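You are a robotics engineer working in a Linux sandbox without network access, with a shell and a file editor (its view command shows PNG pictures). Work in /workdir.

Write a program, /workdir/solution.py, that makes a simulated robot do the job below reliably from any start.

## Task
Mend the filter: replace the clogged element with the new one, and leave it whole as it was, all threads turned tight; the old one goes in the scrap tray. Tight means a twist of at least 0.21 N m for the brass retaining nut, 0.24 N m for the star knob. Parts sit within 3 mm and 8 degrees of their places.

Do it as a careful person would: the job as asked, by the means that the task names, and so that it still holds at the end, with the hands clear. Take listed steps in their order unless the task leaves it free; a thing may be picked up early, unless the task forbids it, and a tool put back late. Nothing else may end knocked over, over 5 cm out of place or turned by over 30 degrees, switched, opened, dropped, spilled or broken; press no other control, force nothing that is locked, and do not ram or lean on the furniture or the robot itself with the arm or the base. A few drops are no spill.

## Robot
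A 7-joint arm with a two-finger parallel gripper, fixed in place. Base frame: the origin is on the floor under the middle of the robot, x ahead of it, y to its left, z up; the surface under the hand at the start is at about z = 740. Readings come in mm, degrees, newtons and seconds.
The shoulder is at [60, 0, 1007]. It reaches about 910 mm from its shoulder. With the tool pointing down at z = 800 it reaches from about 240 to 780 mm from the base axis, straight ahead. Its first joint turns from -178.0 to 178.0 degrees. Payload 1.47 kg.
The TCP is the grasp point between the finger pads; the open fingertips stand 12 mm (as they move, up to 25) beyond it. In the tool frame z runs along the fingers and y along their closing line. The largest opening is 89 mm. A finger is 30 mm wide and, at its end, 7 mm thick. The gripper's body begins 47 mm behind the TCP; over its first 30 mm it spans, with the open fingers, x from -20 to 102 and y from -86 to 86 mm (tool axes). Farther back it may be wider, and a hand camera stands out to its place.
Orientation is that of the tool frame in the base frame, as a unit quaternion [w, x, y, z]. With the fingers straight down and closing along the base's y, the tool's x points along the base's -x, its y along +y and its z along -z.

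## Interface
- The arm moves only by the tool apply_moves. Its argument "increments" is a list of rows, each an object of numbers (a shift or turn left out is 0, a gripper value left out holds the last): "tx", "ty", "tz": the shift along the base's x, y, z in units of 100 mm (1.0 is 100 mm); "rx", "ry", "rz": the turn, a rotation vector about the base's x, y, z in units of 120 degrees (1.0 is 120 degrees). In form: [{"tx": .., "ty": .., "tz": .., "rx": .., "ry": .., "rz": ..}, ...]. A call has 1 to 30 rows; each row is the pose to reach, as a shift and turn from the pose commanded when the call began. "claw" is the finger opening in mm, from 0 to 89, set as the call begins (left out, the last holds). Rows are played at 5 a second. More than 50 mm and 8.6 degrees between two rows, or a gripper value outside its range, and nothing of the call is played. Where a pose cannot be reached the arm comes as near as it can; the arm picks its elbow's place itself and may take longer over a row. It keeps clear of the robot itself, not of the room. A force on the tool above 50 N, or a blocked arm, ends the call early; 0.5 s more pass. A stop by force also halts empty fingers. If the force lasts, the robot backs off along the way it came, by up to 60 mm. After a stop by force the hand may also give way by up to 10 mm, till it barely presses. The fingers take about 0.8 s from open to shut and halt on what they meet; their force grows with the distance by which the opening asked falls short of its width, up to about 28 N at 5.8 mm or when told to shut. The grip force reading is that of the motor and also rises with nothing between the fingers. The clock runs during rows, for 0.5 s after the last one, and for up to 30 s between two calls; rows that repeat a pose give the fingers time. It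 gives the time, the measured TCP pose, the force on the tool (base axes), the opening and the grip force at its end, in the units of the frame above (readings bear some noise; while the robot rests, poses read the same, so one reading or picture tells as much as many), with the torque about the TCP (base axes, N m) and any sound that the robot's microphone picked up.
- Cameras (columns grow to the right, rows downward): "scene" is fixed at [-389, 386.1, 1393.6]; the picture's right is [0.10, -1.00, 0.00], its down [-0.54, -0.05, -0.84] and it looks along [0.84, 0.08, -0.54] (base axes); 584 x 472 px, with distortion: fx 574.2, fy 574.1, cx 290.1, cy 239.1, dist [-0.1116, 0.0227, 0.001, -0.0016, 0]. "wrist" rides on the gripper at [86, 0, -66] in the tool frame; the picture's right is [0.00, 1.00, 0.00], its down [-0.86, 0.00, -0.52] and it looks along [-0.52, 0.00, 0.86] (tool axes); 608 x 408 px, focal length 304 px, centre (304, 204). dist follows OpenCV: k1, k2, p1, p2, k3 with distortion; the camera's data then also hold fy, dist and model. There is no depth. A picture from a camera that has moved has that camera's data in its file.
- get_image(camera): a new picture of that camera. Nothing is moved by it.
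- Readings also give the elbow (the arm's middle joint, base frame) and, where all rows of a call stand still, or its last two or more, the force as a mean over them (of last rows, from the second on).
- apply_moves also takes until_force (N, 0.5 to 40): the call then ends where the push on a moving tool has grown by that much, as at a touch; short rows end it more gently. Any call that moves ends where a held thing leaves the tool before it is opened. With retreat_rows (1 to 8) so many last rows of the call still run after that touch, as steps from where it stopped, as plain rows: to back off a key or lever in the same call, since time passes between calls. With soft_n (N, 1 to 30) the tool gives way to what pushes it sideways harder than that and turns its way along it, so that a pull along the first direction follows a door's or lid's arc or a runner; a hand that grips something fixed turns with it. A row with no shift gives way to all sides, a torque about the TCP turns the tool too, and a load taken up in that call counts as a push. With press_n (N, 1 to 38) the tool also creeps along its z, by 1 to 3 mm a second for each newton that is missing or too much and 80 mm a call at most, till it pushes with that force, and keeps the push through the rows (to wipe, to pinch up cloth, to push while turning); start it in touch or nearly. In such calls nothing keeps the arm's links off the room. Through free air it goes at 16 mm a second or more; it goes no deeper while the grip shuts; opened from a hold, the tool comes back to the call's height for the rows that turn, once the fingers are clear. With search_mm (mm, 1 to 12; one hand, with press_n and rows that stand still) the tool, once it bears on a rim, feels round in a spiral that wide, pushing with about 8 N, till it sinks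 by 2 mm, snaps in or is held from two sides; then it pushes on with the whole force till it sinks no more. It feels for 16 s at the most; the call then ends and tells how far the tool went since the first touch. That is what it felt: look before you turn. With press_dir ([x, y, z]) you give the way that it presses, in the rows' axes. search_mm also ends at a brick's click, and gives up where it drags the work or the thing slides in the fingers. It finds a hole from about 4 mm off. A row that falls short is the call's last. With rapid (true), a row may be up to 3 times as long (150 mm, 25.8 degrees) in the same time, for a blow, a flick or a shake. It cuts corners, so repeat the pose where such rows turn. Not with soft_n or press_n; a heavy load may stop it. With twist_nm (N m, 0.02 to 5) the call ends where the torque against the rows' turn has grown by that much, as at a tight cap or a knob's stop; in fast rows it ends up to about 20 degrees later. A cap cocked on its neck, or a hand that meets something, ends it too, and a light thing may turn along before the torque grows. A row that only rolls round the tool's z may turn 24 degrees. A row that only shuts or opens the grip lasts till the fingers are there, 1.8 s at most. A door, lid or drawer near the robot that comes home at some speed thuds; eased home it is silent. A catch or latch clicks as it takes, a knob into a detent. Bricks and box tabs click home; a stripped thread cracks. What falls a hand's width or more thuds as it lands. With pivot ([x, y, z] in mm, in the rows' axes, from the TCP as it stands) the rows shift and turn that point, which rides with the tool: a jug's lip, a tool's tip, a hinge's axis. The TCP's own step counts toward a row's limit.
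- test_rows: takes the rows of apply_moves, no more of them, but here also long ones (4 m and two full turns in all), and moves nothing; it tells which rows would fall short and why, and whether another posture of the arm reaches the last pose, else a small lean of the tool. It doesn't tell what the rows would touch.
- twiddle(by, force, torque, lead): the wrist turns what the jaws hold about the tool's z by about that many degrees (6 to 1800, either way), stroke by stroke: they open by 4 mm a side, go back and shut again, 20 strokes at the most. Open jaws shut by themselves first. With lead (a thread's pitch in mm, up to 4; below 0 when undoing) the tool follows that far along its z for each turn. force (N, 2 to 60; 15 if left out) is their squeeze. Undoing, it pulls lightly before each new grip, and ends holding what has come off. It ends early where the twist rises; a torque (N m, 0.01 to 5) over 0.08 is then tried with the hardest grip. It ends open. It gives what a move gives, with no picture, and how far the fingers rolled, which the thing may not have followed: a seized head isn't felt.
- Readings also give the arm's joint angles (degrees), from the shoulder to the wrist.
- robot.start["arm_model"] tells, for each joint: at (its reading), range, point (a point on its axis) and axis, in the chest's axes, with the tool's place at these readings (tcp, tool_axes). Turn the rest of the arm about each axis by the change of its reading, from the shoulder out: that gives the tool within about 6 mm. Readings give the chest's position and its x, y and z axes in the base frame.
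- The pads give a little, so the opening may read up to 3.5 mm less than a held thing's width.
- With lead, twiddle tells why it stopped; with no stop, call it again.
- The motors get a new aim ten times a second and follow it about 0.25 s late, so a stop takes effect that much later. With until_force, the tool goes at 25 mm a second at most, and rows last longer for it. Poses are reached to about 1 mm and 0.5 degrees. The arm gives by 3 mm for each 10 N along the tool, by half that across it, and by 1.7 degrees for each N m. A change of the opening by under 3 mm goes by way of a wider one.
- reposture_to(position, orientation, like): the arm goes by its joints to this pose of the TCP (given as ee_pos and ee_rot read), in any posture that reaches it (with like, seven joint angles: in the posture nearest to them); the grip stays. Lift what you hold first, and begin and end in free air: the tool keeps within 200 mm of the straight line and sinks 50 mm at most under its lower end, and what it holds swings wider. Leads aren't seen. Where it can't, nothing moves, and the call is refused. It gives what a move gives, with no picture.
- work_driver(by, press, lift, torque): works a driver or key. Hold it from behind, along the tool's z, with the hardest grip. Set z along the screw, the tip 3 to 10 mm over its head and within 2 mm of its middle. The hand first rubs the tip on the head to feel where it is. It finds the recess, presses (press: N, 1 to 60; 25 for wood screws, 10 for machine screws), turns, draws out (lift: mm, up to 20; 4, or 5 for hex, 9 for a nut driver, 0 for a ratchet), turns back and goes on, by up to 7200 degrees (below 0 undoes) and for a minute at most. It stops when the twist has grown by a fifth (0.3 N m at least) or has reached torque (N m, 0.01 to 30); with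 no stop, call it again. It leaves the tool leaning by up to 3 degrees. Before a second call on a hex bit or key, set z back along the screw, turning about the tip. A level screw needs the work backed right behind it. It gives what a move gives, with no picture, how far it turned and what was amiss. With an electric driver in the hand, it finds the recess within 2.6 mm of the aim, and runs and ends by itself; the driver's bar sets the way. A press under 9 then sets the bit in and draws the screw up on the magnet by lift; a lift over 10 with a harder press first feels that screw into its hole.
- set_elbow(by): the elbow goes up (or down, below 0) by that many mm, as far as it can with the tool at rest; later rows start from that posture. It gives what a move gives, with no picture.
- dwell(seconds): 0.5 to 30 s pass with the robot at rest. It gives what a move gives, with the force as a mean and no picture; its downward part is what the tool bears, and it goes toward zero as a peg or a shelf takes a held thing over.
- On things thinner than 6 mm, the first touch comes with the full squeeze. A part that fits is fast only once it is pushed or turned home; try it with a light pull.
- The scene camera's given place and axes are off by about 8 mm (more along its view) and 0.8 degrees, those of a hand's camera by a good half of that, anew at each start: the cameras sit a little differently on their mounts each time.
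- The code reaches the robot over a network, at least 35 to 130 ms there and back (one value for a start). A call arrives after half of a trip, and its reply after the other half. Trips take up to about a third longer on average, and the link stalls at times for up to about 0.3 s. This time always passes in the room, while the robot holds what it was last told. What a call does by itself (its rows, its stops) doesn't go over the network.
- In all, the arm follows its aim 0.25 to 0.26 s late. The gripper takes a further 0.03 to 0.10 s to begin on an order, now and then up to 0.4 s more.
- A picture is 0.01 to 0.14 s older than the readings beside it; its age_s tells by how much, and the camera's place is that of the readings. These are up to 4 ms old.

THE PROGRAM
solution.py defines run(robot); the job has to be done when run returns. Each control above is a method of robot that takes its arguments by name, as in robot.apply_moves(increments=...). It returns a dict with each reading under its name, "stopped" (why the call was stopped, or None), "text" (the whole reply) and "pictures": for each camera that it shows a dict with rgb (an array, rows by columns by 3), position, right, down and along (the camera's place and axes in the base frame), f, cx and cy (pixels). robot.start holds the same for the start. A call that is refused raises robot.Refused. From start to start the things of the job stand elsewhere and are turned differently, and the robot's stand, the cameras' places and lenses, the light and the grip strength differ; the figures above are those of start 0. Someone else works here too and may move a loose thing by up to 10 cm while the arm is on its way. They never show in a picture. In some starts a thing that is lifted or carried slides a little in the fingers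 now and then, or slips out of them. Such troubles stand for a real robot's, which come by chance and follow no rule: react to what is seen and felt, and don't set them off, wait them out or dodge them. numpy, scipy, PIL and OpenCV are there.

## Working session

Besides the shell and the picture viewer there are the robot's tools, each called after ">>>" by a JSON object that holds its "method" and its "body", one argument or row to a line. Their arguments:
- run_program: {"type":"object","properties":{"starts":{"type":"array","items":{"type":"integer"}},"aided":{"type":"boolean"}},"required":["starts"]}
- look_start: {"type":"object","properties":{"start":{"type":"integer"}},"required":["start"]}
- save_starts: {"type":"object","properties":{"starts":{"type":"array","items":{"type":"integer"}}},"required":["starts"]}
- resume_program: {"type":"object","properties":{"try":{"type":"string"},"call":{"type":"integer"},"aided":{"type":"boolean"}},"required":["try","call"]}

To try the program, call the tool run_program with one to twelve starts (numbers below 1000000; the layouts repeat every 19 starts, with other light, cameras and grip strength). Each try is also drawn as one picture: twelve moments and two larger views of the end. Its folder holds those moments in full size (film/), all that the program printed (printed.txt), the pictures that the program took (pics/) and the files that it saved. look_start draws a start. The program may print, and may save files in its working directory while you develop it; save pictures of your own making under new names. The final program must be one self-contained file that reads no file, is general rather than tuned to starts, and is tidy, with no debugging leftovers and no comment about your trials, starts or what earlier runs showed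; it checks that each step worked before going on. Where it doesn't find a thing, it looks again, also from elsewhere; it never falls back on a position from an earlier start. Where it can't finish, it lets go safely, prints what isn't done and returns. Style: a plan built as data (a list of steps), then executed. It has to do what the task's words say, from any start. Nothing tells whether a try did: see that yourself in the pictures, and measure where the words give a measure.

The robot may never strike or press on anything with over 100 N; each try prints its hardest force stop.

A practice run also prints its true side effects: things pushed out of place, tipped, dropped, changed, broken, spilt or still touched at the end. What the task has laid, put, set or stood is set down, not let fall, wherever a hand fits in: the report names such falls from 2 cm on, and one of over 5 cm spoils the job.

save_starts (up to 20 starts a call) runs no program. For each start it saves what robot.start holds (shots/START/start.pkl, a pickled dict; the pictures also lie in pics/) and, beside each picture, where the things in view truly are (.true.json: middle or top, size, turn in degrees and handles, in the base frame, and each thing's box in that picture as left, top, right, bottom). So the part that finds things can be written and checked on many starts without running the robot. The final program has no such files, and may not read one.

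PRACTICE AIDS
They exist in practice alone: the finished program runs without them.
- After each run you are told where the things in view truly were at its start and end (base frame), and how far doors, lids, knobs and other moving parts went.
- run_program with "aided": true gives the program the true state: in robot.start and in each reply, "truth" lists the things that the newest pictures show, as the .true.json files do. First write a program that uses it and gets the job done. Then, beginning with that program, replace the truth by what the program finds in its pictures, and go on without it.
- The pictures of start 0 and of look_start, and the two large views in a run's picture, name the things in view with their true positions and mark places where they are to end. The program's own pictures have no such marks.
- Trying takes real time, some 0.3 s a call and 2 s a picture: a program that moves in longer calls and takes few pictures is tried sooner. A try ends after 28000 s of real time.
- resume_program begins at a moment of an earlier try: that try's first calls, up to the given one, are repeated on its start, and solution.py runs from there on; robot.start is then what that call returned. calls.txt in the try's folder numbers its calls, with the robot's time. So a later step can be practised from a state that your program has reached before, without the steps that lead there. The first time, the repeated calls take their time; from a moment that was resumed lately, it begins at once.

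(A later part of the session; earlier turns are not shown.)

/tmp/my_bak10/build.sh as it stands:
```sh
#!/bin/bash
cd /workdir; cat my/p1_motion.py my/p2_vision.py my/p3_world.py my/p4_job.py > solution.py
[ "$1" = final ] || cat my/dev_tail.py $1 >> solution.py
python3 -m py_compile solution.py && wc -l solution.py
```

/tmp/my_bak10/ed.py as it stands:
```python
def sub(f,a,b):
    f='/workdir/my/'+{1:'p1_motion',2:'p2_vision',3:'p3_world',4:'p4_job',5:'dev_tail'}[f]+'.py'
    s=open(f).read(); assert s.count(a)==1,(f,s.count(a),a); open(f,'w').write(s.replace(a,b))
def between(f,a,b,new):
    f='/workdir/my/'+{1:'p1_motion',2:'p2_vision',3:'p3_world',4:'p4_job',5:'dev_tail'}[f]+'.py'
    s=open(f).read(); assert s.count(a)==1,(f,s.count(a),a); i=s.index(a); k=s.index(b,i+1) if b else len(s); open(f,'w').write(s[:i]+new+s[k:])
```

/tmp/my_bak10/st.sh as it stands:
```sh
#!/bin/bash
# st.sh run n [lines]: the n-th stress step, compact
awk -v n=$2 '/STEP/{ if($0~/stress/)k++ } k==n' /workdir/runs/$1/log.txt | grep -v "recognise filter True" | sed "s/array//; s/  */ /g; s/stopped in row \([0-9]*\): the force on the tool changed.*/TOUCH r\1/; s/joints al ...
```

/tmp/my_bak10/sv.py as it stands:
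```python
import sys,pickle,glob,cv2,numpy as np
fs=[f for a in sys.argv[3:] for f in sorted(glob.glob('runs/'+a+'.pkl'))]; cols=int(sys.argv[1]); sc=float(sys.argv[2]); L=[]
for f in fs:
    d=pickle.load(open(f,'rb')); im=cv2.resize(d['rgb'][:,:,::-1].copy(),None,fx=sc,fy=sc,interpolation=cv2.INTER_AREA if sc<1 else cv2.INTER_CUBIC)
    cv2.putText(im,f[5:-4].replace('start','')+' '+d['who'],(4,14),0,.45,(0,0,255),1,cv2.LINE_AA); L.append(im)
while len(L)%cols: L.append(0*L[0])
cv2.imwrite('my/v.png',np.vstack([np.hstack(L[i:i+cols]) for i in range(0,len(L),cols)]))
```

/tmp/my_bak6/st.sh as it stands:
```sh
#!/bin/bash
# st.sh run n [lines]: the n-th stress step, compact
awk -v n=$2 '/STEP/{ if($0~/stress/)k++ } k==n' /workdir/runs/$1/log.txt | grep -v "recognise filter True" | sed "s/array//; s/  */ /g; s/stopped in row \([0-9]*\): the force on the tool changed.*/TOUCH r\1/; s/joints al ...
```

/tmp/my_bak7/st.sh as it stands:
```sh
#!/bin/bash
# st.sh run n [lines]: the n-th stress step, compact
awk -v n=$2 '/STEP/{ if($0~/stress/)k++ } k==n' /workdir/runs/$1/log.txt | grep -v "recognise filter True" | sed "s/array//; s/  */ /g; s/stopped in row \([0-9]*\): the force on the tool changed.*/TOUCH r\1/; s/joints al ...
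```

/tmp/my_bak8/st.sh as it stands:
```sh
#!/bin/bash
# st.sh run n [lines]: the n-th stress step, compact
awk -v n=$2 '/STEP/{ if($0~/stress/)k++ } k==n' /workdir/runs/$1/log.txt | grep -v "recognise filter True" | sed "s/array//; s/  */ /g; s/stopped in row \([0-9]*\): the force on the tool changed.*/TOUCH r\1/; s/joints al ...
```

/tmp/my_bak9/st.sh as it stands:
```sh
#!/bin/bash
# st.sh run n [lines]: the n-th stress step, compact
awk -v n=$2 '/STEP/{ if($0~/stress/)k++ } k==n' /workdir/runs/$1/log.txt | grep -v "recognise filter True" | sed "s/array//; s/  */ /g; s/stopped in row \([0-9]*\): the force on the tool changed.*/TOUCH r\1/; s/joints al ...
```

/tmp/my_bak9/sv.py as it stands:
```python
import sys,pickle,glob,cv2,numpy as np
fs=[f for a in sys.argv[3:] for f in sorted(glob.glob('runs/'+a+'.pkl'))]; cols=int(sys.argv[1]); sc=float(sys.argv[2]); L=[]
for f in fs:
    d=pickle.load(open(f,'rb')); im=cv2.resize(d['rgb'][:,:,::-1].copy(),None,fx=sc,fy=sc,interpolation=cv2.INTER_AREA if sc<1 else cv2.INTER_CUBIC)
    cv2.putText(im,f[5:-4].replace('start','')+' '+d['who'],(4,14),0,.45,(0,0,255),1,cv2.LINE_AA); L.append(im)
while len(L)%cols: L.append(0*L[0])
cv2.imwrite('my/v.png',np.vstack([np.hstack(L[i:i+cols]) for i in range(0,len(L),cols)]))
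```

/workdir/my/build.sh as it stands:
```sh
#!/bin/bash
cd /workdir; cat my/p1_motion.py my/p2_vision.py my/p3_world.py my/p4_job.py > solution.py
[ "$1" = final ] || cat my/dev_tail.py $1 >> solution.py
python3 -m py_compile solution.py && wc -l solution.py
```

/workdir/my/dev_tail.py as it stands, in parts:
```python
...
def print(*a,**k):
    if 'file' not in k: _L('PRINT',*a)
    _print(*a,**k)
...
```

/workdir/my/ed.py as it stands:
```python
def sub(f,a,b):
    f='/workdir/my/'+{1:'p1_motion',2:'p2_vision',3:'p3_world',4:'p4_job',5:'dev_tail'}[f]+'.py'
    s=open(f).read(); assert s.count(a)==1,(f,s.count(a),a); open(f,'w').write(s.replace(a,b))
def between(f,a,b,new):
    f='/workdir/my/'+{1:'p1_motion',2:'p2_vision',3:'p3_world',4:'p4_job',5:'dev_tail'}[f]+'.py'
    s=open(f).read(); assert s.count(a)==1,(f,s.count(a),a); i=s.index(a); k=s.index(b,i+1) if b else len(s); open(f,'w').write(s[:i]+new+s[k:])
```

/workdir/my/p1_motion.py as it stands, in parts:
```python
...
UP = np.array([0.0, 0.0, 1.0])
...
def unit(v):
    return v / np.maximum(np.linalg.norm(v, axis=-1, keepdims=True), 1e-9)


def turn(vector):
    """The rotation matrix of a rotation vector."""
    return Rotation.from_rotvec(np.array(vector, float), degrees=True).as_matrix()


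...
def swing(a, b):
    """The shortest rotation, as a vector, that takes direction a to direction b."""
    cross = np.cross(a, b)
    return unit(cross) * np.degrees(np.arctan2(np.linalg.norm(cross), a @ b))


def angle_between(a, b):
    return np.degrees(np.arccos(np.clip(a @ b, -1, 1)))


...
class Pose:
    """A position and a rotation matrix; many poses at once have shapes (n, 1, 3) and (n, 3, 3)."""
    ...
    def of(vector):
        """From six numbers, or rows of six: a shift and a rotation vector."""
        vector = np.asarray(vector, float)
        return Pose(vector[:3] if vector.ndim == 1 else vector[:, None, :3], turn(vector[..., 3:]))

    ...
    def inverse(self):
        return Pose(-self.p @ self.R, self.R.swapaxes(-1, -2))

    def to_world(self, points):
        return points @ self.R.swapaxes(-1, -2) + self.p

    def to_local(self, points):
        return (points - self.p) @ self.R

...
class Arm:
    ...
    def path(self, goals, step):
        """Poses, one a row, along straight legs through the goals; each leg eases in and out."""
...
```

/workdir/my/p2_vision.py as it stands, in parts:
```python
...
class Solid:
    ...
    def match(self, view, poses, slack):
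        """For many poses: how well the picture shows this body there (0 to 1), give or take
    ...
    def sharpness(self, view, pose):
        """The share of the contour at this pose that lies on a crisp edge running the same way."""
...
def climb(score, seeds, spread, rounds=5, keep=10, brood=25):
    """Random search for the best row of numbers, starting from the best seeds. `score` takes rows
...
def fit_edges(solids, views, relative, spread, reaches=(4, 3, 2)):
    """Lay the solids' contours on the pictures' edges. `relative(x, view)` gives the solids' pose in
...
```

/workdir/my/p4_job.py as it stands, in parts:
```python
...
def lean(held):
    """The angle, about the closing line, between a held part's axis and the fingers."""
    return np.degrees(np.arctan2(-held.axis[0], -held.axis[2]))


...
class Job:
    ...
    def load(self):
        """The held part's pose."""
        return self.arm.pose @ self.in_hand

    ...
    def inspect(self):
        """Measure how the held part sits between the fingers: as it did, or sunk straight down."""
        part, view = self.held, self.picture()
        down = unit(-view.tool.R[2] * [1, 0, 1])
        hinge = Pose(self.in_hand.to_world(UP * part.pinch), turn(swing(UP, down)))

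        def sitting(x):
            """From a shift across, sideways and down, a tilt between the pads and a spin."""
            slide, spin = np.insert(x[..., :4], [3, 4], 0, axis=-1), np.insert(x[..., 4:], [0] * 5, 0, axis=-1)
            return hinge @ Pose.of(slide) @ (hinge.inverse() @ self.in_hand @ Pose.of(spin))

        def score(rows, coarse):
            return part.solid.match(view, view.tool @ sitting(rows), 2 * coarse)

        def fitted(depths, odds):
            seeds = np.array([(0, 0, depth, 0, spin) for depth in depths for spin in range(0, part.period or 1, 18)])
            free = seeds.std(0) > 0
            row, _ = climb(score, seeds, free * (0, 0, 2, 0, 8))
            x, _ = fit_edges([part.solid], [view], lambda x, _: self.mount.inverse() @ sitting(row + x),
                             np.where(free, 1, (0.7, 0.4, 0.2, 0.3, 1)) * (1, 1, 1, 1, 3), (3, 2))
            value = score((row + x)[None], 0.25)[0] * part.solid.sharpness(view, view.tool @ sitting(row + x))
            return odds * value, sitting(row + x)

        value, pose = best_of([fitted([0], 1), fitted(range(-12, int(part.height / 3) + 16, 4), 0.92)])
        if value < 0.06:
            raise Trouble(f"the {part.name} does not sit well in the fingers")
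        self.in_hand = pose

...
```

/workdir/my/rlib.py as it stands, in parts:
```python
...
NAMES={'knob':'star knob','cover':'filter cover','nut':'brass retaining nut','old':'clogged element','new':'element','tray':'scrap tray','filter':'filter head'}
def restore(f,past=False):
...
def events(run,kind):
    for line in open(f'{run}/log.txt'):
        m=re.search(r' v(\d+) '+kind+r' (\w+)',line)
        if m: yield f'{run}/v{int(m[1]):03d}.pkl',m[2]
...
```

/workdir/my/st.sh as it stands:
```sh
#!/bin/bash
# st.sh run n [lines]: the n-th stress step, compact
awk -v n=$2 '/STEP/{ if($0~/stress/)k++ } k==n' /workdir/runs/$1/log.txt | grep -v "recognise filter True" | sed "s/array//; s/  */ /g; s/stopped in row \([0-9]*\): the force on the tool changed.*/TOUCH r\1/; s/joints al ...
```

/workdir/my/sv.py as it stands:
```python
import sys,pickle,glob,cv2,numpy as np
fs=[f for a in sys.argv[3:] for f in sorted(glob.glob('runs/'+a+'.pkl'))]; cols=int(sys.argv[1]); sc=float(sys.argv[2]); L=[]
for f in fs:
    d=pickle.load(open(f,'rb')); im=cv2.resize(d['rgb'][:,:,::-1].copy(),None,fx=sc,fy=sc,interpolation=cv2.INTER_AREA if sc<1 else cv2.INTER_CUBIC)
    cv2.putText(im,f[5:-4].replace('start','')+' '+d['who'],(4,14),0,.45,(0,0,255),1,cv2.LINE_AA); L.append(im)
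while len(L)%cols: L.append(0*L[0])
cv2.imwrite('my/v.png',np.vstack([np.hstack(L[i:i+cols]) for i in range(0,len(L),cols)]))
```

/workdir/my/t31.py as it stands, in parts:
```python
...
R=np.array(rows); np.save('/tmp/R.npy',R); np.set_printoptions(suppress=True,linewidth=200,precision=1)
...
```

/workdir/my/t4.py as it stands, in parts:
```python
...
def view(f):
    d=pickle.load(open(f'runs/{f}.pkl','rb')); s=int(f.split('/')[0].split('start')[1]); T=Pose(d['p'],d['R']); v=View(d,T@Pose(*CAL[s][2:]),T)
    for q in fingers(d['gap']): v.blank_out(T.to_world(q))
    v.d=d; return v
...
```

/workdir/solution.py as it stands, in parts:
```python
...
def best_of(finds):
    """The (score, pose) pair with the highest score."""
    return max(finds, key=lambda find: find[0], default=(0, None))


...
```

```bash
cd /workdir; my/st.sh 036_start2004 1 60 190; echo; my/st.sh 036_start2010 2 30 190; echo; grep -h "LAID\|CANNOT" runs/036_*/log.txt
```

```text
[120] ==== STEP stress cover _lay (105, 61, 90)
[120] grasp cover [384.1 554. 830.9] wrist -30 lean -40 play 18
[123] v25 rec cover True (0.89, 0) err [ 0.1 1.1 -0.9] tilt 0.0/0 [ 23.6 130.6 0. ] 
[123] grasp cover [384.1 555.1 830.9] wrist -30 lean -40 play 18
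[126] v26 rec cover True (0.5, 0) err [ 0.2 0.9 -0.9] tilt 0.0/0 [ 23.8 130.6 0. ] 
[128] CANNOT LAY
[128] rest [ 25. 130. 0.] -30 0
[130] v27 inspect cover 0.93 [-41.1, 0. , 62.1]), -40.0 -> [-40.1 -0.2 61.3] -40.0 err [-0.3 1.1 0.5] tilt 0.2/0 gap 57.6
[130] rest [ 25. 130. 0.] -30 0
[131]  {uf: 3} [385.9, 554.3, 864.4] F [1.0, 0.9, 0.5] T 0.02 gap 56.3 | TOUCH r5
[133] PRINT stress cover: the cover does not sit well in the fingers
[135] rest [ 25. 130. 0.] -30 0
[139]  {uf: 3} [385.1, 563.0, 855.2] F [-0.4, 0.4, -1.0] T 0.04 gap 56.3 | TOUCH r16
[142] v30 guess1 cover 0.75 [(0.15, 0), (0.75, 90), (0.16, 180), (0.05, 0)] err [-0. -0. -0.9] tilt 90.0/90 [ 19. 129. 29.]
[149] v33 guess3 cover 0.85 [(0.07, 0), (0.85, 90), (0.1, 180), (0.85, 90), (0.73, 90), ('odds', 1.13), ('odds', 1.0)] err [ 0.4 0.2 -0.9] tilt 90.0/90 [ 19. 129. 29.]
[149] grasp cover [388.1 582.4 800.1] wrist -4 lean -90 play 18
[152] v34 rec cover True (0.84, 90) err [ 0.2 0.4 -0.9] tilt 90.0/90 [33.8 87. 29. ] 
[152] grasp cover [388. 582.6 800.1] wrist -4 lean -90 play 18
[155] v35 rec cover True (0.66, 90) err [ 0.3 0.6 -0.9] tilt 90.0/90 [33.7 87.1 29. ] 
[157] rest [ 50. 108. 0.] 105 -90
[159] v36 inspect cover 0.81 [-63.7, 0. , 13.8]), -90.1 -> [-64. -0.1 13.4] -90.4 err [ 0.5 -0.5 -0.8] tilt 90.5/90 gap 57.2
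[159] rest [ 50. 108. 0.] 105 -90
[161]  {uf: 3} [400.1, 515.2, 800.2] F [0.4, 0.1, -1.4] T -0.01 gap 57.2 | TOUCH r5
[171] v39 guess3 cover 0.84 [(0.14, 0), (0.84, 90), (0.13, 180), (0.84, 90), (0.74, 90), ('odds', 1.1), ('odds', 0.85)] err [ 0. -0.2 -0.9] tilt 90.0/90 [ 50. 109. 29.]
[171] grasp cover [408.7 507.9 793.1] wrist -78 lean 30 play 18
[175] v40 rec cover True (0.68, 90) err [-1. 0.5 -0.9] tilt 90.0/90 [ 4.3 110.5 29. ] 
[175] grasp cover [407.1 508.9 794.2] wrist -77 lean 35 play 18
[178] v41 rec cover True (0.84, 90) err [-0.5 0. -0.9] tilt 90.0/90 [ 5. 110.6 29. ] 
[180] rest [ 25. 130. 0.] 90 0
[183] PRINT stress cover: the cover does not sit well in the fingers
[185] rest [ 25. 130. 0.] 90 0
[189]  {uf: 3} [385.3, 562.6, 850.2] F [1.2, -0.1, -0.3] T 0.03 gap 57.1 | TOUCH r18
[192] v44 guess1 cover 0.75 [(0.75, 0), (0.29, 90), (0.56, 180), (0.04, 0)] err [-0.4 -0.1 -0.9] tilt 0.0/0 [ 27. 125. 45.]
[199] v47 guess3 cover 0.71 [(0.71, 0), (0.13, 90), (0.61, 180), (0.71, 0), (0.61, 180), ('odds', 2.72), ('odds', 1.0)] err [-0.3 0.1 -0.9] tilt 0.0/0 [ 27. 125. 45.]
[199] grasp cover [382.7 558.1 837.1] wrist 0 lean 0 play 18
[202] v48 rec cover True (0.75, 0) err [-0.3 0.1 -0.9] tilt 0.0/0 [ 26.8 125.4 0. ] 
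[202] grasp cover [382.7 558.1 837.1] wrist 0 lean 0 play 18
[205] v49 rec cover True (0.68, 0) err [-0.4 -0.7 -0.9] tilt 0.0/0 [ 27.3 124.7 0. ] 
[209] v50 inspect cover 0.79 [-0.5, -0. , 80.2]), 0.0 -> [ 1. -0.1 79.4] 0.2 err [-0.7 0.5 -0.2] tilt 0.1/0 gap 57.4
[212] OVER ROD cover ([277.0, 486.0, 957.0], 0)
[213] rest [ 25. 130. 0.] 0 0
[215] v52 inspect cover 0.84 [ 1. , -0.1, 79.4]), 0.2 -> [ 0.7 -0.2 79.4] 0.4 err [-0.4 -0.1 -0.1] tilt 0.2/0 gap 57.4
[215] rest [ 25. 130. 0.] 0 0
[217]  {uf: 3} [384.6, 562.3, 837.5] F [-0.8, -0.1, -0.7] T 0.0 gap 57.4 | TOUCH r6
[220] v53 rec cover True (0.76, 0) err [-0.1 -0.6 -0.9] tilt 0.0/0 [ 24.6 129.3 0. ] 

[220] ==== STEP stress cover _lay (106, 42, 90)
[220] grasp cover [565.7 219.1 832. ] wrist -30 lean -40 play 18
[223] v53 rec cover True (0.92, 0) err [-0.5 0.1 0.3] tilt 0.0/0 [ 24.6 130.6 0. ] 
[223] grasp cover [565.2 218.8 832. ] wrist -30 lean -40 play 18
[226] v54 rec cover True (0.89, 0) err [-0.3 0.4 0.3] tilt 0.0/0 [ 24.3 130.7 0. ] 
[234] LAID cover 106 42 from 20 ([482.0, 149.0, 787.0], 90)
[235] PRINT stress cover: the cover slipped out of the fingers
[239] v55 guess1 cover 0.79 [(0.14, 0), (0.79, 90), (0.19, 180), (0.2, 0)] err [-1.6 0.9 0.3] tilt 90.0/90 [100. 40. 29.]
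[246] v58 guess3 cover 0.78 [(0.11, 0), (0.79, 90), (0.08, 180), (0.78, 90), (0.69, 90), ('odds', 1.06), ('odds', 1.04)] err [0.2 0.6 0.3] tilt 90.0/90 [101. 42. 29.]
[246] grasp cover [500.2 149.2 810.3] wrist 20 lean -90 play 8
[249] v59 rec cover True (0.87, 90) err [0.7 0.5 0.3] tilt 90.0/90 [99.7 -2.6 29. ] 
[249] grasp cover [500.6 149.2 810.3] wrist 20 lean -90 play 8
[252] v60 rec cover True (0.74, 90) err [0.4 0.6 0.3] tilt 90.0/90 [99.7 -2.9 29. ] 
[254] rest [ 25. 108. 0.] 75 -90
[255]  {} [529.5, 181.6, 854.8] F [-0.4, 0.6, -0.4] T 0.02 gap 0.0 | stopped in row 7: the held thing left the tool; the commanded pose is now the measured one | 
[255] PRINT stress cover: the cover slipped out of the fingers
[259] v61 guess1 cover 0.85 [(0.18, 0), (0.85, 90), (0.28, 180), (0.07, 0)] err [0.8 0.2 0.3] tilt 90.0/90 [107. 41. 29.]
[266] v64 guess3 cover 0.8 [(0.06, 0), (0.8, 90), (0.13, 180), (0.8, 90), (0.71, 90), ('odds', 1.08), ('odds', 1.02)] err [0.5 0.5 0.3] tilt 90.0/90 [107. 41. 29.]
[266] grasp cover [499.5 143.6 810.3] wrist 18 lean -90 play 8
[269] v65 rec cover True (0.89, 90) err [0.5 0.5 0.3] tilt 90.0/90 [106.9 -3.8 29. ] 
[269] grasp cover [499.5 143.7 810.3] wrist 18 lean -90 play 8
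[272] v66 rec cover True (0.69, 90) err [0.7 0.6 0.3] tilt 90.0/90 [106.9 -3.7 29. ] 
[274] rest [ 25. 108. 0.] 75 -90
[276] v67 inspect cover 0.91 [-63.9, -0. , 22.6]), -90.0 -> [-63.9 -0.1 22.2] -90.5 err [ 0.1 -0.3 0.7] tilt 90.5/90 gap 56.9
[276] rest [ 25. 108. 0.] 75 -90
[278]  {uf: 3} [560.0, 210.5, 810.4] F [0.7, 0.6, -1.9] T -0.03 gap 56.9 | TOUCH r5
[288] v70 guess3 cover 0.9 [(0.13, 0), (0.89, 90), (0.14, 180), (0.9, 90), (0.75, 90), ('odds', 1.09), ('odds', 0.85)] err [-0.1 0.3 1.3] tilt 90.0/90 [ 25. 108. 29.]
[288] grasp cover [567.4 202.3 794.3] wrist -109 lean 30 play 18
[292] v71 rec cover True (0.92, 90) err [-0. -0. 1.3] tilt 90.0/90 [-8.8 79. 29. ] 
[292] grasp cover [567.5 202. 794.3] wrist -109 lean 30 play 18

[135 t250] LAID cover 104 30 from 20 ([470.0, -4.0, 787.0], 90)
[224 t417] LAID cover 103 50 from 20 ([491.0, 1.0, 787.0], 90)
[129 t238] CANNOT LAY
[171 t310] CANNOT LAY
[129 t238] CANNOT LAY
[171 t311] CANNOT LAY
[128 t242] CANNOT LAY
[228 t455] CANNOT LAY
[143 t280] LAID cover 103 58 from 20 ([498.0, 150.0, 787.0], 90)
[234 t466] LAID cover 106 42 from 20 ([482.0, 149.0, 787.0], 90)
```

```bash
cd /workdir; python3 my/sv.py 3 1 036_start2004/v027 036_start2004/v028 036_start2004/v029 036_start2004/v041 036_start2004/v042 036_start2004/v043; python3 - <<'E'
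exec(open('my/rlib.py').read())
for v in (27,28,29,42,43):
    d=pickle.load(open(f'/workdir/runs/036_start2004/v{v:03d}.pkl','rb')); T=Pose(d['p'],d['R']); t=d['truth'].get('filter cover'); ih=Pose(*d['in_hand'])
    print(v,d['call'],d['who'],d['gap'],t and (T.to_local(np.array(t['centre'])).round(1),t['tilt'],t['yaw']),'believed',ih.to_world(UP*45).round(1),round(lean(ih)))
E
```

```text
27 130 inspect 57.6 (array([-12.3,   0.1,  26.5]), 0, -120.0) believed [-12.2   0.   27.6] -40
28 133 inspect 56.3 (array([-41.7,   1. ,  43.5]), 4, -134.0) believed [-11.2  -0.2  26.8] -40
29 137 inspect 56.3 (array([-41.9,   1.4,  42.3]), 4, -134.0) believed [-11.2  -0.2  26.8] -40
42 183 inspect 57.6 (array([-4. ,  1. , 45.3]), 38, -75.0) believed [10.5 -0.  27.4] 35
43 187 inspect 57.1 (array([-3.5, -0.4, 46.7]), 38, -73.0) believed [10.5 -0.  27.4] 35
```

View /workdir/my/v.png

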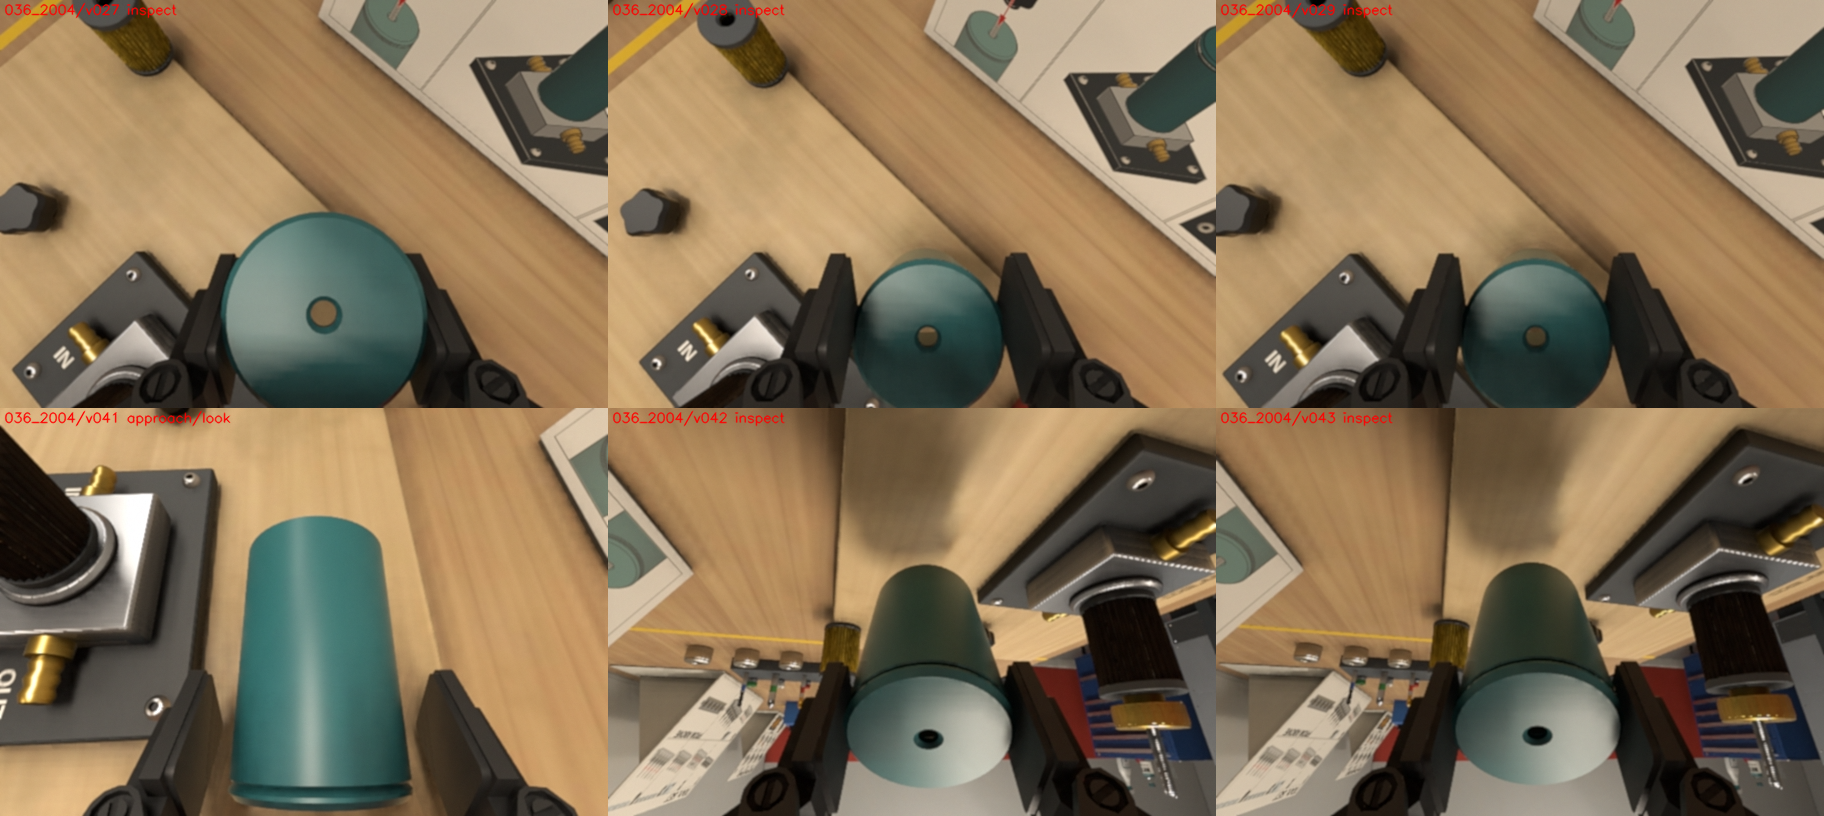

